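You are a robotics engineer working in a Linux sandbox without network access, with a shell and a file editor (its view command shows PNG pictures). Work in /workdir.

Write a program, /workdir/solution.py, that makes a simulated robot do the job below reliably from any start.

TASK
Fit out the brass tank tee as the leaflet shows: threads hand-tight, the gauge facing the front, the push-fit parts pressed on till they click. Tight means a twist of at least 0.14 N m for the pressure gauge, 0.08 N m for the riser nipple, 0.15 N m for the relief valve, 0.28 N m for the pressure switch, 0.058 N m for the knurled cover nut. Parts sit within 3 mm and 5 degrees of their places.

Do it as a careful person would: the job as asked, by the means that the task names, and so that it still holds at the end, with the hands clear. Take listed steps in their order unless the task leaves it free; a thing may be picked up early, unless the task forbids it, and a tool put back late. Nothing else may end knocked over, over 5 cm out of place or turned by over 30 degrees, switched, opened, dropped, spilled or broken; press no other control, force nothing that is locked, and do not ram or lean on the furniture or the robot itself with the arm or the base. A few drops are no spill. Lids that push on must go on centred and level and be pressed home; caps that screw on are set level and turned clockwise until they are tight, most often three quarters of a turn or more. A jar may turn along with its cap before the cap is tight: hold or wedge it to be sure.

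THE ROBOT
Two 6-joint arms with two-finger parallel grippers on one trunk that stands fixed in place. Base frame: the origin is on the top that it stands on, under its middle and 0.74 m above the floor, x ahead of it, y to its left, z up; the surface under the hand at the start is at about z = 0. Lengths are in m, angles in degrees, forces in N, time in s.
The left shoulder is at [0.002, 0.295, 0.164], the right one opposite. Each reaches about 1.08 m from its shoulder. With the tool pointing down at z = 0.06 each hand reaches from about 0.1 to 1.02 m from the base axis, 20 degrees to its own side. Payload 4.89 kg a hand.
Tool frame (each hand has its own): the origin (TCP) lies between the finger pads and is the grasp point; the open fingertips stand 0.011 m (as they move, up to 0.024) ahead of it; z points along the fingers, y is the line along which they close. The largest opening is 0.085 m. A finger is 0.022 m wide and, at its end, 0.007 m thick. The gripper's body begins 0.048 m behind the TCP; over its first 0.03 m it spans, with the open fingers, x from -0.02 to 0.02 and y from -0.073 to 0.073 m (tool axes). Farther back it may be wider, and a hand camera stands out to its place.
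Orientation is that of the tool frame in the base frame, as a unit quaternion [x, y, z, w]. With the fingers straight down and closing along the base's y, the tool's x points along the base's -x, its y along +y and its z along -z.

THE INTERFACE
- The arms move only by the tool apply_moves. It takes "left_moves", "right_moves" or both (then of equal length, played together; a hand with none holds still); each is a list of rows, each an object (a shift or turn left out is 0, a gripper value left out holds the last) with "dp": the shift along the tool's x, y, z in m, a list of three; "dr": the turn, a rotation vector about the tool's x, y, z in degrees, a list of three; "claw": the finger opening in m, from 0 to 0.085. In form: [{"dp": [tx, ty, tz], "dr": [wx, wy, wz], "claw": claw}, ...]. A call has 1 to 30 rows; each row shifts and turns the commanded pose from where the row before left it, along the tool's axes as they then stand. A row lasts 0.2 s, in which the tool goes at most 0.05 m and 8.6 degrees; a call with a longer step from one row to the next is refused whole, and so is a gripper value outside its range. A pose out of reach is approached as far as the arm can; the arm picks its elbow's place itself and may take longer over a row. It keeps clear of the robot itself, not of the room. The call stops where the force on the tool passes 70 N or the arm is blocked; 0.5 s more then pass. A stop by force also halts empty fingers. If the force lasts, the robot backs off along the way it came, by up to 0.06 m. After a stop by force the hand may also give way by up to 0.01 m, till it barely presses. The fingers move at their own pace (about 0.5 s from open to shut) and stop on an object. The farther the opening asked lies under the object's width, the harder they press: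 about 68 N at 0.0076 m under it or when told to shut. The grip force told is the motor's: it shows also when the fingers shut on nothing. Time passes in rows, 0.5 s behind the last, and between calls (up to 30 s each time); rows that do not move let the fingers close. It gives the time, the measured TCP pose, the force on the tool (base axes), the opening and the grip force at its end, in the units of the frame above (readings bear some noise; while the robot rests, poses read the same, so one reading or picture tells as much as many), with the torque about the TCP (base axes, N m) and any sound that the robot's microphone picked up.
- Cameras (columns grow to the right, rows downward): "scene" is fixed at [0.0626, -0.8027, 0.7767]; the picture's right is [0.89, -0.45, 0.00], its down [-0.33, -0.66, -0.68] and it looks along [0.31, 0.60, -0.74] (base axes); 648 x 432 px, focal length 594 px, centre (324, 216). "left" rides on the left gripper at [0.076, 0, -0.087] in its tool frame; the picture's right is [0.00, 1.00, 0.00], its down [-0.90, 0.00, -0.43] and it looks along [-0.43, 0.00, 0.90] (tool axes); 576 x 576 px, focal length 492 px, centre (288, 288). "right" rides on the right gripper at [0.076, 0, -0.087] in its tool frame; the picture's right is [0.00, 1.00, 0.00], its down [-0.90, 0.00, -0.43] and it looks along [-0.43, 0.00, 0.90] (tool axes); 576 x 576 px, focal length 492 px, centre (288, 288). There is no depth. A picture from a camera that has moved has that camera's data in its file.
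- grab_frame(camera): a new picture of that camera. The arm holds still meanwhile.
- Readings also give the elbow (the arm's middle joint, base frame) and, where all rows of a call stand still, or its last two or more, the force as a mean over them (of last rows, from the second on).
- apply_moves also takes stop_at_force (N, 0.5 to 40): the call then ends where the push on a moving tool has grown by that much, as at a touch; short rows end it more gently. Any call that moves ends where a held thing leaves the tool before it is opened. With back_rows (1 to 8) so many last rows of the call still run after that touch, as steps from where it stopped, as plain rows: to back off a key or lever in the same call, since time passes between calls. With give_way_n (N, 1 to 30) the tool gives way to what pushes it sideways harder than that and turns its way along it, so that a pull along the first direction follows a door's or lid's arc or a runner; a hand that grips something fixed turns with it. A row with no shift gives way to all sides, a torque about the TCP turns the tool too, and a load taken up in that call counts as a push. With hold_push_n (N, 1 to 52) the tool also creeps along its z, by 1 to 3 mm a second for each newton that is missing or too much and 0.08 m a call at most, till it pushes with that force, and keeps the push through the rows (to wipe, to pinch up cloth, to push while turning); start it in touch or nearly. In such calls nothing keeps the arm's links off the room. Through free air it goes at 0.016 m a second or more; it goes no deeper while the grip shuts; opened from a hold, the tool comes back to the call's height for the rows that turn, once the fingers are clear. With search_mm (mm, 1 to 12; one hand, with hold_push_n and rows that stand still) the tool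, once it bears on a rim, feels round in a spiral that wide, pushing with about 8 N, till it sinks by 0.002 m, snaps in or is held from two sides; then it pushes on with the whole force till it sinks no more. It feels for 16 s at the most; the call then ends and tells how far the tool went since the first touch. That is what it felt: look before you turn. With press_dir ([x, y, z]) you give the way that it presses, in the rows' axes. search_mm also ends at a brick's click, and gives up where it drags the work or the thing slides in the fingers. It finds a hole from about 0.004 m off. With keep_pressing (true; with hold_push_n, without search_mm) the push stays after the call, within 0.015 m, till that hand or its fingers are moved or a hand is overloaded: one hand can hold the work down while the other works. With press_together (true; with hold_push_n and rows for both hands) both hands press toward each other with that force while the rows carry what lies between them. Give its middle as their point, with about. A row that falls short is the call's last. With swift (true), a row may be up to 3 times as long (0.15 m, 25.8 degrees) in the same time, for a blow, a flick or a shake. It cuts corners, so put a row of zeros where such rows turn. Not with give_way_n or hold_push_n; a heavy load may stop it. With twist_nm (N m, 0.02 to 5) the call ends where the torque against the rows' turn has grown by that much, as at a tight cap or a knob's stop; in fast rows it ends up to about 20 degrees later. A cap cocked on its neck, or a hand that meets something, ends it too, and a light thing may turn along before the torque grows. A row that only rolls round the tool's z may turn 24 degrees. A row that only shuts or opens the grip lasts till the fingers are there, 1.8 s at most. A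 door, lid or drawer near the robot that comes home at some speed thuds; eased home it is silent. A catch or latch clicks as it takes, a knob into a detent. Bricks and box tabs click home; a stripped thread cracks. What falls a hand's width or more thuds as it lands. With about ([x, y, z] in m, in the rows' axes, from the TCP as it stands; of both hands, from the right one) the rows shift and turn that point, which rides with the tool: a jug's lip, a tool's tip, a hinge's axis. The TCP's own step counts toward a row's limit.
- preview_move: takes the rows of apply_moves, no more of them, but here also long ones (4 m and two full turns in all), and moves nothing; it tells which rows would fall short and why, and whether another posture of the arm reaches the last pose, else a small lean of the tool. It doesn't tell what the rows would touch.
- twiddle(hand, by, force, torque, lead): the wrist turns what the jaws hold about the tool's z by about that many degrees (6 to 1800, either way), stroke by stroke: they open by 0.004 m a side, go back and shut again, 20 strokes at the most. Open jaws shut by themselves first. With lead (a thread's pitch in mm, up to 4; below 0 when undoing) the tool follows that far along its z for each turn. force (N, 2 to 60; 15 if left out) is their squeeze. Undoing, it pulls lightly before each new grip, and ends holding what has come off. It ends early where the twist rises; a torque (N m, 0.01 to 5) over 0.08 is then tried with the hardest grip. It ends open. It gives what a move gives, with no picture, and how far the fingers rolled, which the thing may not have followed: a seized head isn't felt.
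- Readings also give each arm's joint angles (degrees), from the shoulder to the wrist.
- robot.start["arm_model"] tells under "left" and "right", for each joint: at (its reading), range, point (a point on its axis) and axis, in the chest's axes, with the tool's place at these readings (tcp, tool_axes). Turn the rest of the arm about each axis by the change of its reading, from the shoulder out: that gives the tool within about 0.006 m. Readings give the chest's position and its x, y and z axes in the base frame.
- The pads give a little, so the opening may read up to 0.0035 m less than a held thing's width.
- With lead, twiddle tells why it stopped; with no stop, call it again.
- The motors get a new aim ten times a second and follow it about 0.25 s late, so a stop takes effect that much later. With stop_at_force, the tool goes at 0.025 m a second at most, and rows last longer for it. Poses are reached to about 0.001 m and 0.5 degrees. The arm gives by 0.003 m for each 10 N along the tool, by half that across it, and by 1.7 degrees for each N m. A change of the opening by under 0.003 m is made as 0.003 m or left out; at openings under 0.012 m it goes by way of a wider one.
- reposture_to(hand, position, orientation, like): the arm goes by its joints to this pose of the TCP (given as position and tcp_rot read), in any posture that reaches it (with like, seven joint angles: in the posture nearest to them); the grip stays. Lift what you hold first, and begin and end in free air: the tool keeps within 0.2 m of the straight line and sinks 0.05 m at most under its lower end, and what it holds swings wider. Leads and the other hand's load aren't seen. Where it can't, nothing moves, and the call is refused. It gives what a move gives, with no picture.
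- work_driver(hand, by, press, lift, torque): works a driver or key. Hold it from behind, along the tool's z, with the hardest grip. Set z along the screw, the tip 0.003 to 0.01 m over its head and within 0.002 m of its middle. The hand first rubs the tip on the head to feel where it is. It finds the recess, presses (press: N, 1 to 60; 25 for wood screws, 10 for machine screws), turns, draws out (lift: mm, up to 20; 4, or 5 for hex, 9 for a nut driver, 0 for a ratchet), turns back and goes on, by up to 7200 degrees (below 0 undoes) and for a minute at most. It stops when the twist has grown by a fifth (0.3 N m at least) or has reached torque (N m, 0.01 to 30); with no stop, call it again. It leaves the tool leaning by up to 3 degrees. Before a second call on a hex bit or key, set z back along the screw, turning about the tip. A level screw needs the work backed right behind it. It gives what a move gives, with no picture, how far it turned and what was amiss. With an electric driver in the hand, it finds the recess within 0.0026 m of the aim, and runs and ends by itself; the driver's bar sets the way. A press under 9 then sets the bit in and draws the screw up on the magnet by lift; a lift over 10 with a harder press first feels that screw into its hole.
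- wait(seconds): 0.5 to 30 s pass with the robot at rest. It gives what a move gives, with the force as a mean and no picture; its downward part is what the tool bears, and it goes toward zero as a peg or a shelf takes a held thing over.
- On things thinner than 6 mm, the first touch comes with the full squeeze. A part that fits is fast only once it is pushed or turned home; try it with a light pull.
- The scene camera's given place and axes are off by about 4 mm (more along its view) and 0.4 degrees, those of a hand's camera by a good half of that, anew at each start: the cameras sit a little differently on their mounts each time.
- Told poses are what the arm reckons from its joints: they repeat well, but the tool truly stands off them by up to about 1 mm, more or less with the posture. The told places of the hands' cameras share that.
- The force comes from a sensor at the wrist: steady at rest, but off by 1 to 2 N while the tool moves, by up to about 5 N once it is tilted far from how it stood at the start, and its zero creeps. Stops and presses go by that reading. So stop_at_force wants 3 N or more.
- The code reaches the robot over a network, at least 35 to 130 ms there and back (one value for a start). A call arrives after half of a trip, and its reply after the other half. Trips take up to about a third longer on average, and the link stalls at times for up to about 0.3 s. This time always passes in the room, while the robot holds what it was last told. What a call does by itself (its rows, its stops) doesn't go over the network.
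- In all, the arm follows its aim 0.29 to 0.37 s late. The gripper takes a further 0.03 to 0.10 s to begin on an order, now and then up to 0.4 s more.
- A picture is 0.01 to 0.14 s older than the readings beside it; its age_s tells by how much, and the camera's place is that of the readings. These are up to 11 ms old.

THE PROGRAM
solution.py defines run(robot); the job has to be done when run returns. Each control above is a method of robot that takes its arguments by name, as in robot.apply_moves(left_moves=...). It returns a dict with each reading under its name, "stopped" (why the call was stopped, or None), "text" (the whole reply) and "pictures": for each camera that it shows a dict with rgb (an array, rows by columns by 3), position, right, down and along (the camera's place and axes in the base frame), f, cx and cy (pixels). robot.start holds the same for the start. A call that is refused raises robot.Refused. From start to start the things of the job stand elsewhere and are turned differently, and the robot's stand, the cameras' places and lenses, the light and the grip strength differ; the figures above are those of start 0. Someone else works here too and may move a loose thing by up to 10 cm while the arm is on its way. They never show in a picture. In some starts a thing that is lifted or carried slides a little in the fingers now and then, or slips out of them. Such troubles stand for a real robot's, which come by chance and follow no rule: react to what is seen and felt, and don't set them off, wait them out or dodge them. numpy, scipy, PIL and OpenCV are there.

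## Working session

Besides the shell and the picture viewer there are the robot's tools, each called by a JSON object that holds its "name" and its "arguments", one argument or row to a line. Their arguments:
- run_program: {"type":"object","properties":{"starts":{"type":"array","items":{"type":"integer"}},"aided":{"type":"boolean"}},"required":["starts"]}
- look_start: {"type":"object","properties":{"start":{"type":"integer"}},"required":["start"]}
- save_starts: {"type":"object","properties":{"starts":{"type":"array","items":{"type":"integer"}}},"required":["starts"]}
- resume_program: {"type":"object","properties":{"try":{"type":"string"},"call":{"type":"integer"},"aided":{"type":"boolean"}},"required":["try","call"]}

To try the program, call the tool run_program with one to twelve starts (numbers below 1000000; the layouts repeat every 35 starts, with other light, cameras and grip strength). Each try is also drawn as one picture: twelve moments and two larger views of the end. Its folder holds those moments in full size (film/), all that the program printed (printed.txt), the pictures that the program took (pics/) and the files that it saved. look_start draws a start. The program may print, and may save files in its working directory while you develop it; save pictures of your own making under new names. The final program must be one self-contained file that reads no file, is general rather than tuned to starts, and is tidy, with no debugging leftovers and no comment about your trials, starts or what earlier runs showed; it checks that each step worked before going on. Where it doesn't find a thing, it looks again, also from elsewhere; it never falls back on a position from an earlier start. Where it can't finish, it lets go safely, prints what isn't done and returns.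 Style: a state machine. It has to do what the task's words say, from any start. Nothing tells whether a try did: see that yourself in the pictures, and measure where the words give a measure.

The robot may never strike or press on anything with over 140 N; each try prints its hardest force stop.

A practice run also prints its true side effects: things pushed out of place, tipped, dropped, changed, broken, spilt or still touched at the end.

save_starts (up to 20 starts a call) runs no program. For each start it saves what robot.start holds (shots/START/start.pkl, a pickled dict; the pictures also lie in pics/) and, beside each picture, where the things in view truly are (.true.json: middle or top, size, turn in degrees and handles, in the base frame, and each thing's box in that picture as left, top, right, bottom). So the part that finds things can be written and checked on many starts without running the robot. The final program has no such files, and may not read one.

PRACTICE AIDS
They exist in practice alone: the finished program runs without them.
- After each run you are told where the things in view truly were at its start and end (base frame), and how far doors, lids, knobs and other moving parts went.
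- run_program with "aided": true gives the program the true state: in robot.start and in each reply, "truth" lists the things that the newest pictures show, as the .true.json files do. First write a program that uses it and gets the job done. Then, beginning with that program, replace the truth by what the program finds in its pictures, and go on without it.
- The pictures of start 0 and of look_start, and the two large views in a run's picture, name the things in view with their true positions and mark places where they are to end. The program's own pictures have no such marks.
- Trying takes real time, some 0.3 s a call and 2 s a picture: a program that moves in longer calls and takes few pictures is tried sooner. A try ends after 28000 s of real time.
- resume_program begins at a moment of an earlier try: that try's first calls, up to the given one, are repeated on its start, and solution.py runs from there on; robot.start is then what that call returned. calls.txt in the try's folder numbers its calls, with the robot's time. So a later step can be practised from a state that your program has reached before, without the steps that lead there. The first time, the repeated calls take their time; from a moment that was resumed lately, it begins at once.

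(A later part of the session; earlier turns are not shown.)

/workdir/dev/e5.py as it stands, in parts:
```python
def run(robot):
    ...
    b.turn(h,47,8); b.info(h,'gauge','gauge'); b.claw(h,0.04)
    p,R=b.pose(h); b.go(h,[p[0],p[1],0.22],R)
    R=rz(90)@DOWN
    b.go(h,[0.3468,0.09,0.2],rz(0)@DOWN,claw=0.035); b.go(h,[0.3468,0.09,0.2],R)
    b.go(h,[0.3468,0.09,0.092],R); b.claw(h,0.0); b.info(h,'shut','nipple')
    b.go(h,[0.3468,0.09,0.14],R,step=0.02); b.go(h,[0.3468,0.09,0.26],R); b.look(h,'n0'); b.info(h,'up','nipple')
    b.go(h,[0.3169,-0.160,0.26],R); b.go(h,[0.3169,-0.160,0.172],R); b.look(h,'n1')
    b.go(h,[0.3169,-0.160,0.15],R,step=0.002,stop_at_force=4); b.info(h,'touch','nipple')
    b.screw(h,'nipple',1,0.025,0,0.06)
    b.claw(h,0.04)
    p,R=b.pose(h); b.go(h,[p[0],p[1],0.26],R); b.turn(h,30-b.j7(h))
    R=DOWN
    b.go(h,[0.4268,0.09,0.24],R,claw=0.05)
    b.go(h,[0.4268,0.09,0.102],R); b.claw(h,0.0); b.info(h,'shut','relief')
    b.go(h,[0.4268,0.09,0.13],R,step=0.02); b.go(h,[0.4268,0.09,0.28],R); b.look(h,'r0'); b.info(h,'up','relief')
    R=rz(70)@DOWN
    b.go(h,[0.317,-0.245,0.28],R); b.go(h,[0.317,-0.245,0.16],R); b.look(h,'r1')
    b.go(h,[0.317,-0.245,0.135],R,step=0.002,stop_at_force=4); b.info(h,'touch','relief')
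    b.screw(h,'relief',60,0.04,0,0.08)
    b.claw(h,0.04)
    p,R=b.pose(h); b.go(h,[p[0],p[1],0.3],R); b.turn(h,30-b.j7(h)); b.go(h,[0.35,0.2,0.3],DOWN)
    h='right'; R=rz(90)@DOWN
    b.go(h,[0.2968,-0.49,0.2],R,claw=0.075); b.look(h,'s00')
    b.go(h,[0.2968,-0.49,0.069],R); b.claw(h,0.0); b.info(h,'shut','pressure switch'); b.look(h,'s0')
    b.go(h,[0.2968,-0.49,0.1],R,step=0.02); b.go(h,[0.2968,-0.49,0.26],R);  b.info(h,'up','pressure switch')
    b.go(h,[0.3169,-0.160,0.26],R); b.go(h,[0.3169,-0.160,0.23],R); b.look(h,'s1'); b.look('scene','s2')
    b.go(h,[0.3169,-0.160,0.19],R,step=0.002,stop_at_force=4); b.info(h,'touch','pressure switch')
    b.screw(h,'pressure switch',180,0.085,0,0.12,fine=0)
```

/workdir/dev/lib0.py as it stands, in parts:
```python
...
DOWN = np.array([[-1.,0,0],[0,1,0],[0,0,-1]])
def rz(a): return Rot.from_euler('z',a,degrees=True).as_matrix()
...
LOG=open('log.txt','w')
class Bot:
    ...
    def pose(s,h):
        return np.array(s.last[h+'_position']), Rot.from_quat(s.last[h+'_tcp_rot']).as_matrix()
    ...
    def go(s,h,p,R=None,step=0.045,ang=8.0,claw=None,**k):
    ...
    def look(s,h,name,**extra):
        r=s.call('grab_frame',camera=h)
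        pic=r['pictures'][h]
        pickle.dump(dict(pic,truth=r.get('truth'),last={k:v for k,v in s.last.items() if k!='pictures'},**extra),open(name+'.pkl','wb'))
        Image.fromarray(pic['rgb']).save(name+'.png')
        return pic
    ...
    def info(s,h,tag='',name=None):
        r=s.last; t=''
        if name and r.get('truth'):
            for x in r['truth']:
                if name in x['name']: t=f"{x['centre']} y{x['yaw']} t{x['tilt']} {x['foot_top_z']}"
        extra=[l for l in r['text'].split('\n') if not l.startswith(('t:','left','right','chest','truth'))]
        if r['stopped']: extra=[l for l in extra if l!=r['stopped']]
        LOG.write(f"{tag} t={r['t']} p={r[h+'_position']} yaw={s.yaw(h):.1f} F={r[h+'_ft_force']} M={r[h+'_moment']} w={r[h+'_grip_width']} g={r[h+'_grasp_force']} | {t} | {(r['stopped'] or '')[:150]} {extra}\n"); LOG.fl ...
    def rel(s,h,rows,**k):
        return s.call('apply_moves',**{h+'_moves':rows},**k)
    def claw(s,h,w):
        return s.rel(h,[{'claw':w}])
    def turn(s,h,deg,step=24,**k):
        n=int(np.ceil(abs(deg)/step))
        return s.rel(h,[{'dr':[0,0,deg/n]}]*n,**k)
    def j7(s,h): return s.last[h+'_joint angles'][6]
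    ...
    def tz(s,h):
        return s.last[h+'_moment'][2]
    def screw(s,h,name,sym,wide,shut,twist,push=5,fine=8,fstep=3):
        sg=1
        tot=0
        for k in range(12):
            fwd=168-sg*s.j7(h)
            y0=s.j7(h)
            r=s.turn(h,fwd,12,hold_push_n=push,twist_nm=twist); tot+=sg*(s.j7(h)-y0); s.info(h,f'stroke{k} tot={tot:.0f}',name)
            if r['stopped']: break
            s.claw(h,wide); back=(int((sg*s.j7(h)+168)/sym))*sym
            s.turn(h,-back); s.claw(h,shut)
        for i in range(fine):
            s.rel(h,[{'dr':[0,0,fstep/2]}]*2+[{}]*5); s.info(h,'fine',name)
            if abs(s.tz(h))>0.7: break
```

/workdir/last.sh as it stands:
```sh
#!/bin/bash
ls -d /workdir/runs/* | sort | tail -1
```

```bash
cd /workdir; cat $(./last.sh)/log.txt | sed 's/the commanded pose.*//' | cut -c1-250
```

```text
gauge t=75.7 p=[0.3165, -0.0743, 0.1253] yaw=-91.5 F=[-2.8, 5.2, 3.7] M=[-0.03, -0.09, 0.18] w=0.0228 g=67.7 | [0.317, -0.075, 0.11] y-91.0 t0 [0.072, 0.148] |  []
shut t=87.2 p=[0.3469, 0.0896, 0.0917] yaw=90.2 F=[-2.9, -0.2, 0.0] M=[0.04, 0.1, 0.02] w=0.0136 g=67.2 |  |  []
up t=89.8 p=[0.3477, 0.0902, 0.2608] yaw=89.8 F=[-0.7, -0.2, -0.9] M=[0.02, -0.1, 0.0] w=0.0136 g=67.6 |  |  []
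touch t=95.4 p=[0.3164, -0.1603, 0.1616] yaw=90.4 F=[-0.5, -0.3, 0.7] M=[-0.09, 0.0, 0.03] w=0.0136 g=67.3 | [0.316, -0.16, 0.127] y-91.0 t0 [0.076, 0.177] | stopped in row 8 (left hand): the force on the tool changed by as much as was asked; 
stroke0 tot=-24 t=96.5 p=[0.3161, -0.1601, 0.1615] yaw=66.6 F=[-2.9, -3.0, 4.5] M=[0.13, -0.06, 0.04] w=0.0136 g=67.6 | [0.316, -0.16, 0.127] y-114.0 t0 [0.076, 0.177] |  []
stroke1 tot=-24 t=101.6 p=[0.3167, -0.1598, 0.1595] yaw=121.6 F=[-9.7, -5.5, 0.7] M=[0.23, -0.38, 0.01] w=0.0136 g=67.4 | [0.316, -0.16, 0.127] y-114.0 t0 [0.076, 0.177] |  []
stroke2 tot=-24 t=106.1 p=[0.3167, -0.1599, 0.1596] yaw=121.6 F=[-5.0, -1.3, 0.9] M=[0.05, -0.32, 0.01] w=0.0136 g=68.2 | [0.316, -0.16, 0.127] y-114.0 t0 [0.076, 0.177] |  []
stroke3 tot=-23 t=110.2 p=[0.3164, -0.1594, 0.1597] yaw=122.0 F=[-5.5, -3.7, -0.2] M=[0.05, -0.61, 0.02] w=0.0136 g=67.8 | [0.316, -0.16, 0.127] y-113.0 t0 [0.076, 0.177] |  []
stroke4 tot=-24 t=114.7 p=[0.3163, -0.1594, 0.1597] yaw=121.8 F=[-4.0, -1.2, 0.4] M=[-0.06, 0.11, 0.03] w=0.0136 g=67.6 | [0.316, -0.16, 0.127] y-113.0 t0 [0.076, 0.177] |  []
stroke5 tot=-24 t=118.9 p=[0.3166, -0.1598, 0.1598] yaw=121.8 F=[-5.9, -7.1, -0.3] M=[-0.06, -0.04, 0.01] w=0.0136 g=67.8 | [0.316, -0.16, 0.127] y-112.0 t0 [0.076, 0.177] |  []
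stroke6 tot=-24 t=123.4 p=[0.3166, -0.1598, 0.1599] yaw=121.8 F=[-1.5, -3.4, -0.6] M=[0.06, -0.11, -0.01] w=0.0136 g=67.7 | [0.316, -0.16, 0.127] y-112.0 t0 [0.076, 0.177] |  []
stroke7 tot=-24 t=129.3 p=[0.3168, -0.1601, 0.16] yaw=121.6 F=[-6.9, -4.3, 0.1] M=[0.1, -0.59, 0.0] w=0.0136 g=68.0 | [0.316, -0.16, 0.127] y-112.0 t0 [0.076, 0.177] |  []
stroke8 tot=-24 t=133.7 p=[0.3167, -0.1602, 0.1601] yaw=121.6 F=[-3.3, -0.4, 0.9] M=[0.06, -0.04, 0.05] w=0.0136 g=68.0 | [0.316, -0.16, 0.127] y-112.0 t0 [0.076, 0.177] |  []
stroke9 tot=-24 t=138.2 p=[0.3167, -0.1602, 0.1601] yaw=121.6 F=[-1.4, -2.8, 0.4] M=[-0.02, -0.05, 0.01] w=0.0136 g=67.7 | [0.316, -0.16, 0.127] y-111.0 t0 [0.076, 0.177] |  []
stroke10 tot=-23 t=142.4 p=[0.3165, -0.1598, 0.1599] yaw=121.9 F=[-5.7, -5.0, 0.0] M=[0.16, -0.13, 0.02] w=0.0136 g=67.4 | [0.316, -0.16, 0.127] y-111.0 t0 [0.076, 0.177] |  []
stroke11 tot=-23 t=146.8 p=[0.3165, -0.1599, 0.1599] yaw=121.9 F=[-3.7, -0.6, 0.1] M=[0.02, -0.13, 0.03] w=0.0136 g=68.0 | [0.316, -0.16, 0.127] y-111.0 t0 [0.076, 0.177] |  []
fine t=152.5 p=[0.3164, -0.1599, 0.16] yaw=118.9 F=[-0.5, 0.1, 0.2] M=[0.0, -0.07, -0.01] w=0.0136 g=68.1 | [0.316, -0.16, 0.127] y-113.0 t0 [0.076, 0.177] |  []
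fine t=154.6 p=[0.3164, -0.1599, 0.16] yaw=115.9 F=[-0.4, -0.2, -0.2] M=[0.06, -0.03, 0.01] w=0.0136 g=68.0 | [0.316, -0.16, 0.127] y-116.0 t0 [0.076, 0.177] |  []
fine t=156.7 p=[0.3163, -0.1599, 0.16] yaw=113.0 F=[-0.7, 0.0, 0.1] M=[0.02, -0.08, 0.0] w=0.0136 g=67.7 | [0.316, -0.16, 0.127] y-119.0 t0 [0.076, 0.177] |  []
fine t=158.8 p=[0.3163, -0.1599, 0.1599] yaw=110.1 F=[-0.7, 0.0, -0.1] M=[0.01, -0.07, -0.01] w=0.0136 g=67.8 | [0.316, -0.16, 0.127] y-122.0 t0 [0.076, 0.177] |  []
fine t=161.0 p=[0.3163, -0.1599, 0.1599] yaw=106.7 F=[-0.3, -0.5, 0.1] M=[0.07, -0.02, -0.01] w=0.0131 g=67.9 | [0.316, -0.16, 0.127] y-125.0 t0 [0.076, 0.177] |  []
fine t=163.1 p=[0.3163, -0.1599, 0.1599] yaw=104.0 F=[-0.5, -0.3, 0.1] M=[0.05, -0.04, 0.02] w=0.0131 g=67.4 | [0.316, -0.16, 0.127] y-128.0 t0 [0.076, 0.177] |  []
fine t=165.2 p=[0.3163, -0.1599, 0.1599] yaw=101.1 F=[-0.7, -0.2, 0.0] M=[0.05, -0.06, 0.0] w=0.0131 g=67.2 | [0.316, -0.16, 0.127] y-131.0 t0 [0.076, 0.177] |  []
fine t=167.3 p=[0.3162, -0.16, 0.1599] yaw=98.0 F=[-0.6, 0.0, 0.1] M=[-0.18, 0.07, 0.02] w=0.0131 g=68.0 | [0.316, -0.16, 0.126] y-134.0 t0 [0.076, 0.177] |  []
shut t=177.4 p=[0.427, 0.0913, 0.1025] yaw=-0.0 F=[-1.1, -0.2, 1.1] M=[0.05, -0.04, 0.04] w=0.0269 g=67.5 | [0.423, 0.091, 0.067] y-90.0 t0 [0.029, 0.104] |  []
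up t=180.0 p=[0.426, 0.09, 0.281] yaw=0.1 F=[-0.6, 0.1, -1.7] M=[0.0, -0.08, 0.01] w=0.0269 g=67.9 | [0.422, 0.09, 0.245] y-90.0 t1 [0.207, 0.283] |  []
touch t=186.2 p=[0.3175, -0.2454, 0.1531] yaw=70.0 F=[-0.6, -0.6, -1.6] M=[0.08, -0.09, 0.02] w=0.0269 g=68.0 | [0.316, -0.249, 0.117] y-16.0 t2 [0.079, 0.155] | stopped in row 7 (left hand): the force on the tool changed by as much as was asked; 
stroke0 tot=-40 t=187.7 p=[0.3172, -0.2442, 0.1508] yaw=30.1 F=[-2.9, 5.5, 2.1] M=[0.05, -0.09, 0.03] w=0.0269 g=67.5 | [0.314, -0.246, 0.114] y-56.0 t0 [0.077, 0.152] |  []
stroke1 tot=-40 t=193.4 p=[0.3169, -0.2455, 0.1493] yaw=117.3 F=[-7.2, -4.3, 0.1] M=[0.05, -0.12, 0.03] w=0.0283 g=67.9 | [0.314, -0.246, 0.114] y-56.0 t0 [0.077, 0.152] |  []
stroke2 tot=-40 t=197.9 p=[0.3169, -0.2456, 0.1494] yaw=117.3 F=[-3.6, -1.5, 0.2] M=[0.04, -0.04, 0.05] w=0.0283 g=67.2 | [0.314, -0.246, 0.114] y-55.0 t0 [0.077, 0.152] |  []
stroke3 tot=-40 t=202.1 p=[0.3172, -0.2457, 0.1496] yaw=117.7 F=[-5.4, -3.7, 2.0] M=[0.06, -0.11, 0.0] w=0.0283 g=67.5 | [0.314, -0.246, 0.114] y-55.0 t0 [0.077, 0.152] |  []
stroke4 tot=-40 t=206.5 p=[0.3172, -0.2458, 0.1497] yaw=117.7 F=[-4.1, -1.7, 0.7] M=[0.08, -0.13, 0.04] w=0.0283 g=67.7 | [0.314, -0.246, 0.114] y-55.0 t0 [0.077, 0.152] |  []
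stroke5 tot=-39 t=212.4 p=[0.3173, -0.2464, 0.1499] yaw=117.8 F=[-5.5, -4.3, 2.0] M=[0.09, -0.12, -0.01] w=0.0283 g=67.3 | [0.314, -0.246, 0.114] y-54.0 t0 [0.077, 0.152] |  []
stroke6 tot=-39 t=216.9 p=[0.3172, -0.2464, 0.15] yaw=117.8 F=[-1.3, -3.4, -0.2] M=[0.04, -0.08, 0.0] w=0.0283 g=67.3 | [0.314, -0.246, 0.114] y-54.0 t0 [0.077, 0.152] |  []
stroke7 tot=-39 t=222.8 p=[0.3175, -0.2463, 0.15] yaw=117.7 F=[-5.1, -4.4, -0.3] M=[0.06, -0.12, 0.02] w=0.0283 g=67.7 | [0.314, -0.246, 0.114] y-53.0 t0 [0.077, 0.152] |  []
stroke8 tot=-39 t=227.2 p=[0.3175, -0.2464, 0.1502] yaw=117.6 F=[-1.3, -3.7, -0.2] M=[0.08, -0.09, 0.0] w=0.0283 g=68.1 | [0.314, -0.246, 0.114] y-53.0 t0 [0.077, 0.152] |  []
stroke9 tot=-39 t=233.1 p=[0.3174, -0.2464, 0.1506] yaw=117.6 F=[-5.2, -3.6, 1.5] M=[0.02, -0.05, 0.01] w=0.0283 g=67.9 | [0.314, -0.247, 0.114] y-52.0 t0 [0.077, 0.152] |  []
stroke10 tot=-40 t=237.6 p=[0.3174, -0.2464, 0.1508] yaw=117.6 F=[-3.6, -1.3, 0.0] M=[0.06, -0.03, 0.03] w=0.0283 g=67.5 | [0.314, -0.247, 0.114] y-52.0 t0 [0.077, 0.152] |  []
stroke11 tot=-40 t=242.2 p=[0.3176, -0.2465, 0.1508] yaw=117.5 F=[-5.1, -3.7, 1.6] M=[0.03, -0.04, 0.02] w=0.0281 g=67.8 | [0.314, -0.247, 0.114] y-51.0 t0 [0.077, 0.152] |  []
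fine t=247.9 p=[0.3174, -0.2466, 0.1509] yaw=114.6 F=[-0.7, -0.4, -0.2] M=[0.02, -0.02, 0.02] w=0.0281 g=68.0 | [0.314, -0.246, 0.114] y-54.0 t0 [0.077, 0.152] |  []
fine t=250.0 p=[0.3173, -0.2467, 0.1509] yaw=111.8 F=[-0.9, -0.4, -0.3] M=[0.04, -0.03, 0.02] w=0.0281 g=67.8 | [0.314, -0.246, 0.114] y-57.0 t0 [0.077, 0.152] |  []
fine t=252.1 p=[0.3172, -0.2468, 0.1509] yaw=108.6 F=[0.0, 0.0, 0.1] M=[-0.02, 0.04, 0.04] w=0.0281 g=68.2 | [0.314, -0.246, 0.114] y-60.0 t0 [0.077, 0.152] |  []
fine t=254.2 p=[0.3171, -0.2468, 0.1509] yaw=105.7 F=[-0.7, -0.9, -0.2] M=[0.11, -0.01, 0.03] w=0.0281 g=67.7 | [0.314, -0.246, 0.114] y-63.0 t0 [0.077, 0.152] |  []
fine t=256.3 p=[0.317, -0.247, 0.1511] yaw=102.5 F=[-1.1, -1.0, 0.3] M=[0.25, -0.21, 0.02] w=0.0281 g=67.1 | [0.314, -0.246, 0.114] y-66.0 t0 [0.077, 0.152] |  []
fine t=258.4 p=[0.3169, -0.247, 0.1511] yaw=99.7 F=[-1.6, -3.5, 0.2] M=[0.03, -0.02, 0.04] w=0.0281 g=67.8 | [0.314, -0.246, 0.114] y-69.0 t0 [0.077, 0.152] |  []
fine t=260.5 p=[0.3168, -0.247, 0.1511] yaw=96.3 F=[-5.7, -2.7, -0.6] M=[-0.18, 0.31, 0.0] w=0.0281 g=67.5 | [0.314, -0.246, 0.114] y-72.0 t0 [0.077, 0.152] |  []
fine t=262.6 p=[0.3167, -0.247, 0.151] yaw=93.4 F=[-8.0, -3.5, 0.0] M=[0.3, -0.72, 0.02] w=0.0281 g=67.6 | [0.314, -0.246, 0.114] y-74.0 t0 [0.077, 0.152] |  []
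shut t=276.6 p=[0.297, -0.4898, 0.0696] yaw=90.1 F=[0.5, 1.5, 5.4] M=[0.22, 0.06, 0.1] w=0.046 g=66.7 | [0.297, -0.49, 0.064] y-90.0 t0 [0.02, 0.108] |  []
up t=279.5 p=[0.2972, -0.4899, 0.2599] yaw=90.1 F=[0.6, -0.3, -3.3] M=[0.05, 0.08, 0.0] w=0.046 g=67.2 | [0.297, -0.49, 0.254] y-90.0 t0 [0.21, 0.298] |  []
touch t=284.6 p=[0.3173, -0.1598, 0.2262] yaw=90.0 F=[0.1, -0.3, -2.9] M=[0.04, 0.05, -0.01] w=0.046 g=67.5 | [0.317, -0.16, 0.22] y-90.0 t0 [0.176, 0.265] | stopped in row 5 (right hand): the force on the tool changed by as much as was asked; 
stroke0 tot=235 t=289.3 p=[0.3162, -0.1599, 0.2216] yaw=-144.6 F=[-5.6, -2.2, 3.3] M=[-0.06, 0.21, 0.01] w=0.046 g=66.7 | [0.316, -0.16, 0.216] y35.0 t0 [0.172, 0.26] |  []
stroke1 tot=414 t=298.9 p=[0.3151, -0.1605, 0.2214] yaw=-144.0 F=[-6.5, -4.3, 4.8] M=[-0.08, 0.31, 0.02] w=0.046 g=66.5 | [0.316, -0.16, 0.216] y36.0 t0 [0.172, 0.26] |  []
stroke2 tot=594 t=309.7 p=[0.3157, -0.1604, 0.2218] yaw=-144.1 F=[-5.7, -4.6, 4.2] M=[-0.17, 0.22, -0.02] w=0.046 g=65.7 | [0.316, -0.16, 0.216] y36.0 t0 [0.172, 0.26] |  []
stroke3 tot=774 t=319.2 p=[0.3153, -0.1607, 0.2216] yaw=-144.1 F=[-9.6, -2.8, 4.8] M=[-0.13, 0.39, 0.01] w=0.046 g=66.9 | [0.316, -0.16, 0.216] y36.0 t0 [0.172, 0.26] |  []
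stroke4 tot=954 t=329.3 p=[0.3149, -0.1605, 0.2218] yaw=-144.0 F=[-11.7, -5.6, 7.4] M=[-0.06, 0.32, 0.02] w=0.046 g=67.2 | [0.316, -0.16, 0.216] y36.0 t0 [0.172, 0.26] |  []
stroke5 tot=1134 t=339.6 p=[0.3149, -0.1607, 0.2217] yaw=-144.3 F=[-8.3, -6.6, 6.3] M=[-0.22, 0.26, 0.02] w=0.046 g=67.3 | [0.316, -0.16, 0.216] y36.0 t0 [0.172, 0.26] |  []
stroke6 tot=1314 t=349.8 p=[0.3152, -0.1607, 0.2221] yaw=-144.3 F=[-15.6, -7.0, 10.0] M=[-0.06, -0.25, 0.02] w=0.046 g=64.9 | [0.316, -0.16, 0.216] y36.0 t0 [0.172, 0.26] |  []
stroke7 tot=1494 t=361.1 p=[0.3133, -0.1619, 0.2372] yaw=-143.9 F=[-16.9, -9.3, 3.8] M=[0.06, 0.19, 0.03] w=0.0299 g=67.5 | [0.316, -0.16, 0.216] y36.0 t0 [0.172, 0.26] |  []
stroke8 tot=1674 t=371.1 p=[0.3153, -0.1603, 0.2371] yaw=-143.8 F=[-6.7, -4.3, 4.8] M=[-0.05, 0.41, 0.02] w=0.0299 g=67.3 | [0.316, -0.16, 0.215] y-144.0 t0 [0.171, 0.259] |  []
stroke9 tot=1853 t=380.9 p=[0.3152, -0.1604, 0.236] yaw=-143.7 F=[-9.4, -6.6, 7.1] M=[0.1, 0.16, 0.03] w=0.0299 g=67.1 | [0.316, -0.16, 0.214] y36.0 t0 [0.17, 0.258] |  []
stroke10 tot=2033 t=390.7 p=[0.3153, -0.1604, 0.2355] yaw=-143.9 F=[-6.9, -4.4, 5.0] M=[-0.02, 0.27, 0.02] w=0.0299 g=67.7 | [0.316, -0.16, 0.214] y-144.0 t0 [0.169, 0.258] |  []
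stroke11 tot=2213 t=400.2 p=[0.315, -0.1605, 0.2348] yaw=-143.9 F=[-6.4, -3.9, 4.7] M=[-0.09, 0.36, 0.02] w=0.0299 g=68.1 | [0.316, -0.16, 0.213] y36.0 t0 [0.169, 0.257] |  []
```

```bash
cd /workdir; python3 - <<'E'
s=open('dev/lib0.py').read()
s=s.replace("        sg=1\n","        sg=-1 if h=='left' else 1\n").replace("fine=8,fstep=3)","fine=8,fstep=3,lift=0,n=6)").replace("for k in range(12):","for k in range(n):")
s=s.replace("s.turn(h,-back); s.claw(h,shut)","""
            if lift: s.rel(h,[{'dp':[0,0,-lift]}])
            s.turn(h,-back)
            if lift: s.rel(h,[{'dp':[0,0,lift]}])
            s.claw(h,shut)""")
open('dev/lib0.py','w').write(s)
s=open('dev/e5.py').read()
s=s.replace("b.turn(h,30-b.j7(h))","b.turn(h,b.j7(h)-30)").replace("0.4268,0.09,0.102","0.4268,0.09,0.108").replace("-0.245,0.16]","-0.245,0.168]").replace("-0.245,0.135","-0.245,0.14")
s=s.replace("b.screw(h,'pressure switch',180,0.085,0,0.12,fine=0)","b.screw(h,'pressure switch',180,0.07,0,0.12,fine=14,lift=0.03,n=9)")
s=s.replace("b.screw(h,'nipple',1,0.025,0,0.06)","b.screw(h,'nipple',1,0.025,0,0.04,fine=12)").replace("0.04,0,0.08)","0.04,0,0.06,fine=12)")
open('dev/e5.py','w').write(s)
E
cat dev/lib0.py dev/e5.py > solution.py
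cat > lg.sh <<'E'
#!/bin/bash
cat ${1:-$(/workdir/last.sh)}/log.txt | sed 's/the commanded pose.*//; s/stopped in row/row/; s/(left hand)//; s/(right hand)//; s/ \[\]$//; s/, /,/g' | cut -c1-${2:-260}
E
chmod +x lg.sh
```

```text
(no output)
```

{"name": "resume_program", "arguments": {
  "try": "006_start0",
  "call": 55,
  "aided": true
}}

```text
start 0: the program ran to its end; ended at 361 s after 145 calls; force stops 0; side effects: tt switch is still touched; picture: runs/009_start0/film.png
truly, at the start (base frame, m): switch cover middle [0.445, -0.39, 0.026], turned 22.0 degrees; pressure gauge middle [0.266, 0.09, 0.067], turned -90.0 degrees; relief valve middle [0.423, 0.09, 0.067], turned -90.0 degrees; riser nipple middle [0.346, 0.09, 0.057], turned -90.0 degrees; pressure switch middle [0.296, -0.49, 0.064], turned -90.0 degrees; knurled cover nut middle [0.497, -0.492, 0.008], turned -83.0 degrees; push-fit ball valve middle [0.42, 0.299, 0.019], turned 95.0 degrees; blue pipe stub middle [0.411, -0.49, 0.061], turned -90.0 degrees; leaflet middle [0.635, -0.249, 0.133], turned -95.0 degrees
truly, at the end (base frame, m): switch cover middle [0.445, -0.39, 0.026], turned 22.0 degrees; pressure gauge middle [0.317, -0.075, 0.11], turned -91.0 degrees; relief valve middle [0.313, -0.246, 0.112], turned -76.0 degrees; riser nipple middle [0.316, -0.16, 0.122], turned -82.0 degrees; pressure switch middle [0.316, -0.16, 0.209], turned -6.0 degrees; knurled cover nut middle [0.497, -0.492, 0.008], turned -83.0 degrees; blue pipe stub middle [0.411, -0.49, 0.061], turned -90.0 degrees; push-fit end cap middle [0.136, -0.108, 0.016], turned 101.0 degrees; leaflet middle [0.635, -0.249, 0.133], turned -95.0 degrees
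```

```bash
cd /workdir; ./lg.sh | sed 's/ t=[0-9.]*//; s/ g=[0-9.]*//'
```

```text
gauge p=[0.3165,-0.0743,0.1253] yaw=-91.5 F=[-2.8,5.2,3.7] M=[-0.03,-0.09,0.18] w=0.0228 | [0.317,-0.075,0.11] y-91.0 t0 [0.072,0.148] | 
shut p=[0.3469,0.0896,0.0917] yaw=90.2 F=[-2.9,-0.2,0.0] M=[0.04,0.1,0.02] w=0.0136 |  | 
up p=[0.3477,0.0902,0.2608] yaw=89.8 F=[-0.7,-0.2,-0.9] M=[0.02,-0.1,0.0] w=0.0136 |  | 
touch p=[0.3163,-0.1602,0.1613] yaw=90.4 F=[-0.3,-0.3,0.8] M=[0.03,0.02,0.02] w=0.0136 | [0.316,-0.16,0.127] y-98.0 t0 [0.076,0.177] | row 8 : the force on the tool changed by as much as was asked; 
stroke0 tot=312 p=[0.3166,-0.1599,0.1601] yaw=137.9 F=[-1.2,-0.2,4.3] M=[0.05,0.0,0.06] w=0.0131 | [0.316,-0.16,0.125] y-50.0 t0 [0.075,0.176] | 
stroke1 tot=337 p=[0.3163,-0.16,0.1577] yaw=89.6 F=[-1.0,0.3,0.4] M=[0.01,-0.04,0.03] w=0.0131 | [0.316,-0.16,0.125] y-74.0 t0 [0.075,0.176] | row 4 : the torque grew by the amount asked; 
fine p=[0.3162,-0.16,0.1577] yaw=87.6 F=[0.1,0.3,0.4] M=[-0.04,0.02,0.02] w=0.0131 | [0.316,-0.16,0.125] y-77.0 t0 [0.075,0.176] | 
fine p=[0.3162,-0.16,0.1577] yaw=84.7 F=[-0.3,0.0,-0.1] M=[0.01,-0.03,0.02] w=0.0131 | [0.316,-0.16,0.125] y-80.0 t0 [0.075,0.176] | 
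fine p=[0.3162,-0.16,0.1577] yaw=81.4 F=[-0.4,-0.3,0.2] M=[0.02,-0.05,0.02] w=0.0131 | [0.316,-0.16,0.125] y-83.0 t0 [0.075,0.176] | 
fine p=[0.3162,-0.16,0.1577] yaw=78.6 F=[-0.4,0.2,0.0] M=[-0.01,-0.07,0.02] w=0.0131 | [0.316,-0.16,0.125] y-86.0 t0 [0.074,0.176] | 
fine p=[0.3161,-0.16,0.1577] yaw=75.5 F=[-0.2,-0.3,-0.2] M=[0.04,-0.02,0.04] w=0.0131 | [0.316,-0.16,0.125] y-89.0 t0 [0.074,0.176] | 
fine p=[0.3161,-0.16,0.1576] yaw=72.4 F=[-0.4,-0.1,-0.1] M=[0.01,-0.05,0.03] w=0.0131 | [0.316,-0.16,0.125] y-92.0 t0 [0.074,0.176] | 
fine p=[0.3161,-0.1599,0.1576] yaw=69.6 F=[-0.3,-0.3,-0.2] M=[0.02,-0.05,0.02] w=0.0131 | [0.316,-0.16,0.125] y-95.0 t0 [0.074,0.176] | 
fine p=[0.3161,-0.1599,0.1576] yaw=66.6 F=[-0.1,0.0,-0.3] M=[0.0,-0.01,0.04] w=0.0131 | [0.316,-0.16,0.125] y-98.0 t0 [0.074,0.176] | 
fine p=[0.3161,-0.1599,0.1576] yaw=63.3 F=[-0.4,0.0,0.1] M=[0.02,-0.06,0.02] w=0.0131 | [0.316,-0.16,0.125] y-101.0 t0 [0.074,0.176] | 
fine p=[0.3161,-0.1599,0.1576] yaw=60.3 F=[0.1,-0.1,-0.2] M=[0.02,0.01,0.02] w=0.0131 | [0.316,-0.16,0.125] y-104.0 t0 [0.074,0.176] | 
fine p=[0.3159,-0.1601,0.1576] yaw=57.5 F=[-0.5,0.2,-0.2] M=[-0.04,-0.05,0.03] w=0.0131 | [0.316,-0.16,0.125] y-107.0 t0 [0.074,0.176] | 
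fine p=[0.3159,-0.1601,0.1576] yaw=54.5 F=[-0.8,0.1,0.1] M=[0.0,-0.11,0.03] w=0.0131 | [0.316,-0.16,0.125] y-110.0 t0 [0.074,0.176] | 
shut p=[0.4269,0.09,0.1083] yaw=0.1 F=[-0.4,-0.1,-0.3] M=[-0.05,-0.01,0.02] w=0.0248 | [0.423,0.09,0.067] y-90.0 t0 [0.029,0.104] | 
up p=[0.4269,0.0898,0.2799] yaw=-0.2 F=[-0.4,0.1,-1.8] M=[-0.02,-0.05,0.0] w=0.0248 | [0.423,0.089,0.238] y-90.0 t1 [0.201,0.276] | 
touch p=[0.3168,-0.2437,0.1563] yaw=70.3 F=[-3.2,2.4,-1.7] M=[0.01,-0.07,0.04] w=0.0248 | [0.315,-0.247,0.115] y-20.0 t0 [0.077,0.152] | row 8 : the force on the tool changed by as much as was asked; 
stroke0 tot=296 p=[0.3156,-0.2438,0.1548] yaw=133.9 F=[-6.0,1.4,2.0] M=[0.01,0.11,0.04] w=0.0248 | [0.318,-0.247,0.113] y44.0 t0 [0.076,0.151] | 
stroke1 tot=381 p=[0.3169,-0.2447,0.153] yaw=-10.8 F=[-0.5,-0.1,0.7] M=[-0.04,-0.05,-0.02] w=0.0248 | [0.314,-0.247,0.113] y-41.0 t0 [0.075,0.15] | row 9 : the torque grew by the amount asked; 
fine p=[0.3169,-0.2448,0.153] yaw=-13.6 F=[-0.3,-0.3,-0.1] M=[0.03,-0.05,0.02] w=0.0248 | [0.314,-0.247,0.113] y-44.0 t0 [0.075,0.15] | 
fine p=[0.3168,-0.2448,0.153] yaw=-16.6 F=[-0.8,-0.2,0.0] M=[0.05,-0.11,0.04] w=0.0248 | [0.314,-0.247,0.113] y-47.0 t0 [0.075,0.15] | 
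fine p=[0.3168,-0.2448,0.153] yaw=-19.6 F=[-0.4,0.3,0.2] M=[-0.04,-0.06,0.03] w=0.0248 | [0.314,-0.247,0.113] y-50.0 t0 [0.075,0.15] | 
fine p=[0.3168,-0.2448,0.153] yaw=-22.4 F=[-0.4,0.1,-0.2] M=[0.01,-0.02,0.03] w=0.0248 | [0.314,-0.247,0.113] y-52.0 t0 [0.075,0.15] | 
fine p=[0.3167,-0.2449,0.153] yaw=-25.7 F=[-1.0,0.0,0.2] M=[0.01,-0.13,0.04] w=0.0248 | [0.314,-0.246,0.113] y-56.0 t0 [0.075,0.15] | 
fine p=[0.3167,-0.2449,0.153] yaw=-28.6 F=[-0.5,-0.4,0.2] M=[0.06,-0.05,0.04] w=0.0248 | [0.314,-0.246,0.113] y-59.0 t0 [0.075,0.15] | 
fine p=[0.3167,-0.2449,0.153] yaw=-31.4 F=[-0.9,0.0,-0.3] M=[0.02,-0.1,0.02] w=0.0248 | [0.314,-0.246,0.113] y-61.0 t0 [0.075,0.15] | 
fine p=[0.3166,-0.2449,0.153] yaw=-34.7 F=[-0.5,0.0,0.2] M=[0.04,-0.05,0.03] w=0.0248 | [0.314,-0.246,0.113] y-65.0 t0 [0.075,0.15] | 
fine p=[0.3166,-0.2449,0.153] yaw=-37.3 F=[-0.2,0.0,0.4] M=[-0.01,-0.02,0.03] w=0.0248 | [0.314,-0.246,0.113] y-67.0 t0 [0.075,0.15] | 
fine p=[0.3167,-0.2449,0.153] yaw=-40.7 F=[-0.7,0.3,0.6] M=[-0.08,-0.26,0.04] w=0.0248 | [0.314,-0.246,0.112] y-71.0 t0 [0.075,0.15] | 
fine p=[0.3166,-0.2449,0.1529] yaw=-43.5 F=[-0.5,-0.2,0.2] M=[0.02,-0.07,0.04] w=0.0248 | [0.314,-0.246,0.112] y-73.0 t0 [0.075,0.15] | 
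fine p=[0.3166,-0.2449,0.1529] yaw=-46.4 F=[-0.5,0.4,0.3] M=[-0.03,-0.06,0.03] w=0.0248 | [0.313,-0.246,0.112] y-76.0 t0 [0.075,0.15] | 
shut p=[0.2969,-0.4905,0.07] yaw=90.3 F=[-2.0,1.5,4.6] M=[0.02,-0.04,0.02] w=0.046 | [0.297,-0.49,0.064] y-90.0 t0 [0.02,0.108] | 
up p=[0.297,-0.4906,0.26] yaw=89.8 F=[0.4,-0.6,-3.1] M=[0.09,0.07,-0.01] w=0.046 | [0.297,-0.49,0.254] y-90.0 t0 [0.209,0.298] | 
touch p=[0.3173,-0.1601,0.2253] yaw=90.2 F=[0.2,-0.1,-2.8] M=[0.0,0.04,0.02] w=0.046 | [0.317,-0.159,0.219] y-90.0 t0 [0.175,0.263] | row 5 : the force on the tool changed by as much as was asked; 
stroke0 tot=235 p=[0.3169,-0.1596,0.2208] yaw=-144.6 F=[-3.9,2.8,2.4] M=[0.04,0.09,0.03] w=0.046 | [0.316,-0.16,0.214] y35.0 t0 [0.17,0.259] | 
stroke1 tot=414 p=[0.3157,-0.1603,0.2198] yaw=-143.8 F=[-8.4,-1.9,4.3] M=[0.02,0.01,0.02] w=0.046 | [0.316,-0.16,0.214] y-144.0 t0 [0.17,0.258] | 
stroke2 tot=594 p=[0.3154,-0.1602,0.2191] yaw=-143.9 F=[-8.4,-2.0,4.6] M=[0.2,0.2,0.03] w=0.046 | [0.316,-0.16,0.213] y36.0 t0 [0.169,0.257] | 
stroke3 tot=774 p=[0.3161,-0.1602,0.2185] yaw=-144.0 F=[-4.2,0.5,5.6] M=[0.04,0.26,0.07] w=0.046 | [0.316,-0.16,0.212] y-144.0 t0 [0.168,0.256] | 
stroke4 tot=954 p=[0.3162,-0.1601,0.2176] yaw=-144.1 F=[-3.5,-0.2,5.5] M=[0.11,0.3,0.07] w=0.046 | [0.316,-0.16,0.212] y36.0 t0 [0.168,0.256] | 
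stroke5 tot=1134 p=[0.316,-0.1603,0.217] yaw=-144.0 F=[-3.8,0.3,5.4] M=[0.05,0.14,0.08] w=0.046 | [0.316,-0.16,0.211] y-144.0 t0 [0.167,0.255] | 
stroke6 tot=1313 p=[0.3162,-0.1601,0.2162] yaw=-143.7 F=[-3.0,0.9,2.4] M=[-0.04,0.12,0.08] w=0.046 | [0.316,-0.16,0.21] y36.0 t0 [0.166,0.254] | 
stroke7 tot=1492 p=[0.3168,-0.1596,0.2155] yaw=-143.5 F=[-1.9,3.0,4.7] M=[0.14,-0.03,0.07] w=0.046 | [0.316,-0.16,0.21] y-143.0 t0 [0.165,0.254] | 
stroke8 tot=1672 p=[0.3162,-0.1599,0.2148] yaw=-144.1 F=[0.4,1.9,3.9] M=[0.19,-0.04,0.09] w=0.046 | [0.316,-0.16,0.209] y36.0 t0 [0.165,0.253] | 
fine p=[0.3158,-0.1604,0.2146] yaw=33.1 F=[-4.4,0.7,5.4] M=[0.01,0.05,0.06] w=0.046 | [0.316,-0.16,0.209] y33.0 t0 [0.165,0.253] | 
fine p=[0.3158,-0.1603,0.2146] yaw=29.9 F=[-4.5,1.2,5.3] M=[-0.07,0.04,0.06] w=0.046 | [0.316,-0.16,0.209] y30.0 t0 [0.165,0.253] | 
fine p=[0.3158,-0.1603,0.2146] yaw=26.8 F=[-4.1,0.5,5.2] M=[0.01,0.07,0.07] w=0.046 | [0.316,-0.16,0.209] y27.0 t0 [0.165,0.253] | 
fine p=[0.3158,-0.1603,0.2146] yaw=24.1 F=[-4.6,0.8,5.3] M=[-0.02,0.0,0.05] w=0.046 | [0.316,-0.16,0.209] y24.0 t0 [0.165,0.253] | 
fine p=[0.3158,-0.1602,0.2146] yaw=21.1 F=[-4.3,1.0,5.3] M=[-0.04,0.04,0.06] w=0.046 | [0.316,-0.16,0.209] y21.0 t0 [0.165,0.253] | 
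fine p=[0.3158,-0.1602,0.2146] yaw=18.1 F=[-4.1,0.3,5.4] M=[0.03,0.08,0.06] w=0.046 | [0.316,-0.16,0.209] y18.0 t0 [0.165,0.253] | 
fine p=[0.3158,-0.1602,0.2146] yaw=14.8 F=[-4.3,0.4,5.1] M=[0.03,0.05,0.08] w=0.046 | [0.316,-0.16,0.209] y15.0 t0 [0.165,0.253] | 
fine p=[0.3157,-0.1601,0.2145] yaw=11.6 F=[-4.5,0.5,5.4] M=[0.0,0.0,0.04] w=0.046 | [0.316,-0.16,0.209] y12.0 t0 [0.165,0.253] | 
fine p=[0.3157,-0.16,0.2145] yaw=8.8 F=[-4.0,0.2,5.2] M=[0.18,0.22,0.06] w=0.046 | [0.316,-0.16,0.209] y9.0 t0 [0.165,0.253] | 
fine p=[0.3157,-0.16,0.2145] yaw=5.7 F=[-3.9,0.3,5.6] M=[0.13,0.27,0.06] w=0.046 | [0.316,-0.16,0.209] y6.0 t0 [0.165,0.253] | 
fine p=[0.3157,-0.16,0.2145] yaw=2.9 F=[-4.0,0.6,5.4] M=[0.09,0.26,0.06] w=0.046 | [0.316,-0.16,0.209] y3.0 t0 [0.165,0.253] | 
fine p=[0.3157,-0.16,0.2145] yaw=-0.2 F=[-4.5,0.8,5.1] M=[-0.01,0.01,0.07] w=0.046 | [0.316,-0.16,0.209] y0.0 t0 [0.165,0.253] | 
fine p=[0.3157,-0.16,0.2145] yaw=-2.7 F=[-3.5,0.9,5.3] M=[-0.01,0.12,0.07] w=0.046 | [0.316,-0.16,0.209] y-3.0 t0 [0.165,0.253] | 
fine p=[0.3156,-0.16,0.2145] yaw=-6.0 F=[-2.4,3.8,4.9] M=[-0.01,0.07,0.08] w=0.046 | [0.316,-0.16,0.209] y-6.0 t0 [0.165,0.253] | 
```

```bash
cd /workdir; cat >> dev/lib0.py <<'E'
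    def true(s,name):
        for x in s.last.get('truth') or []:
            if name in x['name']: return x
    def curve(s,h,name,back=36,step=3,n=24,top=0.6,also=None):
        s.rel(h,[{'dr':[0,0,-back/6]}]*6); out=[]
        for i in range(n):
            s.rel(h,[{'dr':[0,0,step/2]}]*2+[{}]*3); t=s.true(name)
            out.append(f"{t['yaw']:.0f}{'/%.0f'%s.true(also)['yaw'] if also else ''}:{s.tz(h):.2f}")
            if abs(s.tz(h))>top: break
        LOG.write(name+' '+' '.join(out)+'\n'); s.info(h,'end',name)
E
python3 - <<'E'
s=open('dev/e5.py').read()
s=s.replace("b.screw(h,'pressure switch',180,0.07,0,0.12,fine=14,lift=0.03,n=9)","b.screw(h,'pressure switch',180,0.07,0,0.2,fine=0,lift=0.03,n=12); b.curve(h,'pressure switch',20,top=0.9,also='nipple')")
s=s.replace("b.screw(h,'nipple',1,0.025,0,0.04,fine=12)","b.screw(h,'nipple',1,0.025,0,0.12,fine=0); b.curve(h,'nipple',top=0.4)").replace("0.04,0,0.06,fine=12)","0.04,0,0.12,fine=0); b.curve(h,'relief',20)")
open('dev/e5.py','w').write(s)
E
cat dev/lib0.py dev/e5.py > solution.py
```

```text
(no output)
```

{"name": "resume_program", "arguments": {
  "try": "006_start0",
  "call": 55,
  "aided": true
}}

```text
start 0: the program ran to its end; ended at 363 s after 150 calls; force stops 0; side effects: tt switch is still touched; picture: runs/010_start0/film.png
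truly, at the start (base frame, m): switch cover middle [0.445, -0.39, 0.026], turned 22.0 degrees; pressure gauge middle [0.266, 0.09, 0.067], turned -90.0 degrees; relief valve middle [0.423, 0.09, 0.067], turned -90.0 degrees; riser nipple middle [0.346, 0.09, 0.057], turned -90.0 degrees; pressure switch middle [0.296, -0.49, 0.064], turned -90.0 degrees; knurled cover nut middle [0.497, -0.492, 0.008], turned -83.0 degrees; push-fit ball valve middle [0.42, 0.299, 0.019], turned 95.0 degrees; blue pipe stub middle [0.411, -0.49, 0.061], turned -90.0 degrees; leaflet middle [0.635, -0.249, 0.133], turned -95.0 degrees
truly, at the end (base frame, m): switch cover middle [0.445, -0.39, 0.026], turned 22.0 degrees; pressure gauge middle [0.317, -0.075, 0.11], turned -91.0 degrees; relief valve middle [0.314, -0.246, 0.109], turned -57.0 degrees; riser nipple middle [0.316, -0.16, 0.122], turned -98.0 degrees; pressure switch middle [0.316, -0.16, 0.208], turned -137.0 degrees; knurled cover nut middle [0.497, -0.492, 0.008], turned -83.0 degrees; blue pipe stub middle [0.411, -0.49, 0.061], turned -90.0 degrees; push-fit end cap middle [0.136, -0.108, 0.016], turned 101.0 degrees; leaflet middle [0.635, -0.249, 0.133], turned -95.0 degrees
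```

```bash
cd /workdir; ./lg.sh "" 400 | sed 's/ t=[0-9.]*//; s/ g=[0-9.]*//' | grep -vE "^(shut|up|gauge)"
```

```text
touch p=[0.3164,-0.1603,0.1614] yaw=90.4 F=[-0.4,-0.1,0.6] M=[0.0,-0.01,0.03] w=0.0131 | [0.316,-0.16,0.127] y-99.0 t0 [0.076,0.177] | row 8 : the force on the tool changed by as much as was asked; 
stroke0 tot=312 p=[0.3167,-0.16,0.1601] yaw=137.9 F=[-1.3,0.4,4.8] M=[0.02,-0.07,0.04] w=0.0131 | [0.316,-0.16,0.125] y-52.0 t0 [0.075,0.176] | 
stroke1 tot=649 p=[0.3166,-0.1598,0.1565] yaw=137.8 F=[-1.7,0.8,4.2] M=[-0.02,0.0,0.02] w=0.0131 | [0.316,-0.16,0.124] y-28.0 t0 [0.073,0.175] | 
stroke2 tot=984 p=[0.317,-0.1602,0.1531] yaw=138.3 F=[-1.7,0.1,4.4] M=[0.05,-0.02,0.04] w=0.0131 | [0.316,-0.16,0.123] y-3.0 t0 [0.072,0.174] | 
stroke3 tot=1074 p=[0.3161,-0.1597,0.1506] yaw=23.5 F=[-0.4,1.1,0.2] M=[-0.14,-0.1,-0.1] w=0.0131 | [0.316,-0.16,0.122] y-86.0 t0 [0.072,0.173] | row 10 : the torque grew by the amount asked; 
nipple -52:0.02 -55:0.02 -58:0.01 -61:0.02 -64:0.01 -67:0.01 -70:0.03 -73:0.02 -76:0.06 -78:0.07 -81:0.10 -84:0.09 -87:0.11 -90:0.14 -93:0.15 -96:0.15 -98:0.21 -98:0.27 -98:0.39 -98:0.44
end p=[0.316,-0.1596,0.1506] yaw=1.4 F=[-0.4,0.0,0.1] M=[0.01,-0.04,0.44] w=0.0131 | [0.316,-0.16,0.122] y-98.0 t0 [0.072,0.173] | 
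touch p=[0.3176,-0.2448,0.1591] yaw=69.8 F=[-0.3,0.1,-0.2] M=[0.0,-0.03,0.04] w=0.0248 | [0.316,-0.249,0.117] y-20.0 t1 [0.08,0.155] | row 7 : the force on the tool changed by as much as was asked; 
stroke0 tot=296 p=[0.3155,-0.2437,0.1552] yaw=134.0 F=[-6.8,6.1,4.9] M=[-0.11,0.3,0.05] w=0.0248 | [0.318,-0.247,0.113] y44.0 t0 [0.076,0.151] | 
stroke1 tot=596 p=[0.3165,-0.2448,0.152] yaw=134.4 F=[-4.4,0.0,4.3] M=[0.08,-0.06,0.05] w=0.0248 | [0.319,-0.244,0.112] y104.0 t0 [0.074,0.149] | 
stroke2 tot=896 p=[0.316,-0.2442,0.148] yaw=134.1 F=[-6.2,1.4,5.1] M=[0.15,0.2,0.03] w=0.0269 | [0.317,-0.242,0.11] y165.0 t0 [0.073,0.148] | 
stroke3 tot=1104 p=[0.3161,-0.2447,0.1451] yaw=-135.0 F=[-0.2,-0.2,0.5] M=[0.01,0.03,-0.17] w=0.0269 | [0.314,-0.247,0.109] y-44.0 t0 [0.072,0.147] | row 20 : the torque grew by the amount asked; 
relief -27:0.03 -30:0.08 -32:0.07 -35:0.11 -38:0.15 -41:0.19 -44:0.21 -47:0.26 -50:0.27 -53:0.31 -56:0.26 -57:0.58 -57:0.55 -57:0.80
end p=[0.3162,-0.2445,0.145] yaw=-155.0 F=[-0.1,0.1,0.1] M=[-0.03,-0.04,0.8] w=0.0269 | [0.314,-0.246,0.109] y-57.0 t0 [0.072,0.147] | 
touch p=[0.3174,-0.1602,0.2221] yaw=90.2 F=[-0.1,0.0,-2.5] M=[0.04,0.12,0.03] w=0.046 | [0.317,-0.16,0.216] y-90.0 t0 [0.172,0.26] | row 7 : the force on the tool changed by as much as was asked; 
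stroke0 tot=235 p=[0.3162,-0.1602,0.2177] yaw=-144.7 F=[-3.9,1.8,2.6] M=[0.0,0.12,0.07] w=0.046 | [0.316,-0.16,0.212] y35.0 t0 [0.168,0.256] | 
stroke1 tot=415 p=[0.3157,-0.1603,0.2171] yaw=-144.3 F=[-6.0,-0.6,3.7] M=[-0.23,0.25,0.06] w=0.046 | [0.316,-0.16,0.211] y-144.0 t0 [0.167,0.255] | 
stroke2 tot=595 p=[0.3158,-0.1602,0.2163] yaw=-143.9 F=[-4.3,1.3,2.8] M=[-0.23,0.15,0.05] w=0.046 | [0.316,-0.16,0.21] y36.0 t0 [0.166,0.254] | 
stroke3 tot=775 p=[0.3164,-0.16,0.2155] yaw=-143.9 F=[-3.9,0.6,5.2] M=[0.14,0.32,0.06] w=0.046 | [0.316,-0.16,0.21] y-144.0 t0 [0.166,0.254] | 
stroke4 tot=955 p=[0.3161,-0.1601,0.2147] yaw=-144.3 F=[-4.3,1.6,5.1] M=[-0.06,0.1,0.05] w=0.046 | [0.316,-0.16,0.209] y36.0 t0 [0.165,0.253] | 
stroke5 tot=1113 p=[0.316,-0.1599,0.2146] yaw=-122.1 F=[-0.7,1.3,0.3] M=[-0.01,0.04,-0.12] w=0.046 | [0.316,-0.16,0.208] y-122.0 t0 [0.164,0.252] | row 16 : the torque grew by the amount asked; 
pressure switch -104/-70:0.03 -107/-73:0.04 -110/-76:0.06 -113/-79:0.05 -116/-82:0.10 -119/-85:0.12 -122/-88:0.10 -125/-91:0.16 -128/-94:0.17 -131/-97:0.16 -133/-98:0.52 -136/-98:0.51 -137/-98:1.40
end p=[0.3159,-0.1597,0.2145] yaw=-137.7 F=[0.9,-1.7,-0.3] M=[0.05,0.06,1.4] w=0.046 | [0.316,-0.16,0.208] y-137.0 t0 [0.164,0.252] | 
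```

```bash
cd /workdir; cat > dev/e6.py <<'E'
def run(robot):
    b=Bot(robot); h='left'
    g=[x for x in robot.start['truth'] if 'relief' in x['name']][0]['centre']
    o=np.array([round((g[0]-0.423)/0.05)*0.05,round((g[1]-0.09)/0.05)*0.05,0]); P=lambda *a:np.array(a)+o
    b.go('right',[0.45,-0.45,0.37],DOWN)
    b.go(h,[0.35,0.2,0.37],DOWN)
    R=rz(90)@DOWN
    b.go(h,P(0.2668,0.09,0.2),R,claw=0.05)
    b.go(h,P(0.2668,0.09,0.09),R); b.claw(h,0.0)
    b.go(h,P(0.2668,0.09,0.17),R); R=rz(40)@DOWN
    b.go(h,P(0.3168,-0.075,0.17),R); b.look(h,'g1')
    b.go(h,P(0.3168,-0.075,0.145),R)
    b.go(h,P(0.3168,-0.075,0.12),R,step=0.002,stop_at_force=4); b.info(h,'touch','gauge')
    b.screw(h,'gauge',180,0.07,0,0.12,fine=0,n=9); b.curve(h,'gauge',12)
    b.claw(h,0.04)
    p,R=b.pose(h); b.go(h,[p[0],p[1],0.26],R); b.turn(h,b.j7(h)-30)
    R=DOWN
    b.go(h,P(0.4268,0.09,0.24),R,claw=0.05)
    b.go(h,P(0.4268,0.09,0.108),R); b.claw(h,0.0)
    b.go(h,P(0.4268,0.09,0.13),R,step=0.02); b.go(h,P(0.4268,0.09,0.28),R)
    b.go(h,P(0.317,-0.245,0.28),R); b.go(h,P(0.317,-0.245,0.168),R); b.look(h,'r1')
    b.go(h,P(0.317,-0.245,0.14),R,step=0.002,stop_at_force=4); b.info(h,'touch','relief')
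    b.screw(h,'relief',60,0.04,0,0.12,fine=0); b.curve(h,'relief',12)
    b.claw(h,0.04)
    p,R=b.pose(h); b.go(h,[p[0],p[1],0.3],R); b.turn(h,b.j7(h)-30)
E
cat dev/lib0.py dev/e6.py > solution.py
```

```text
(no output)
```

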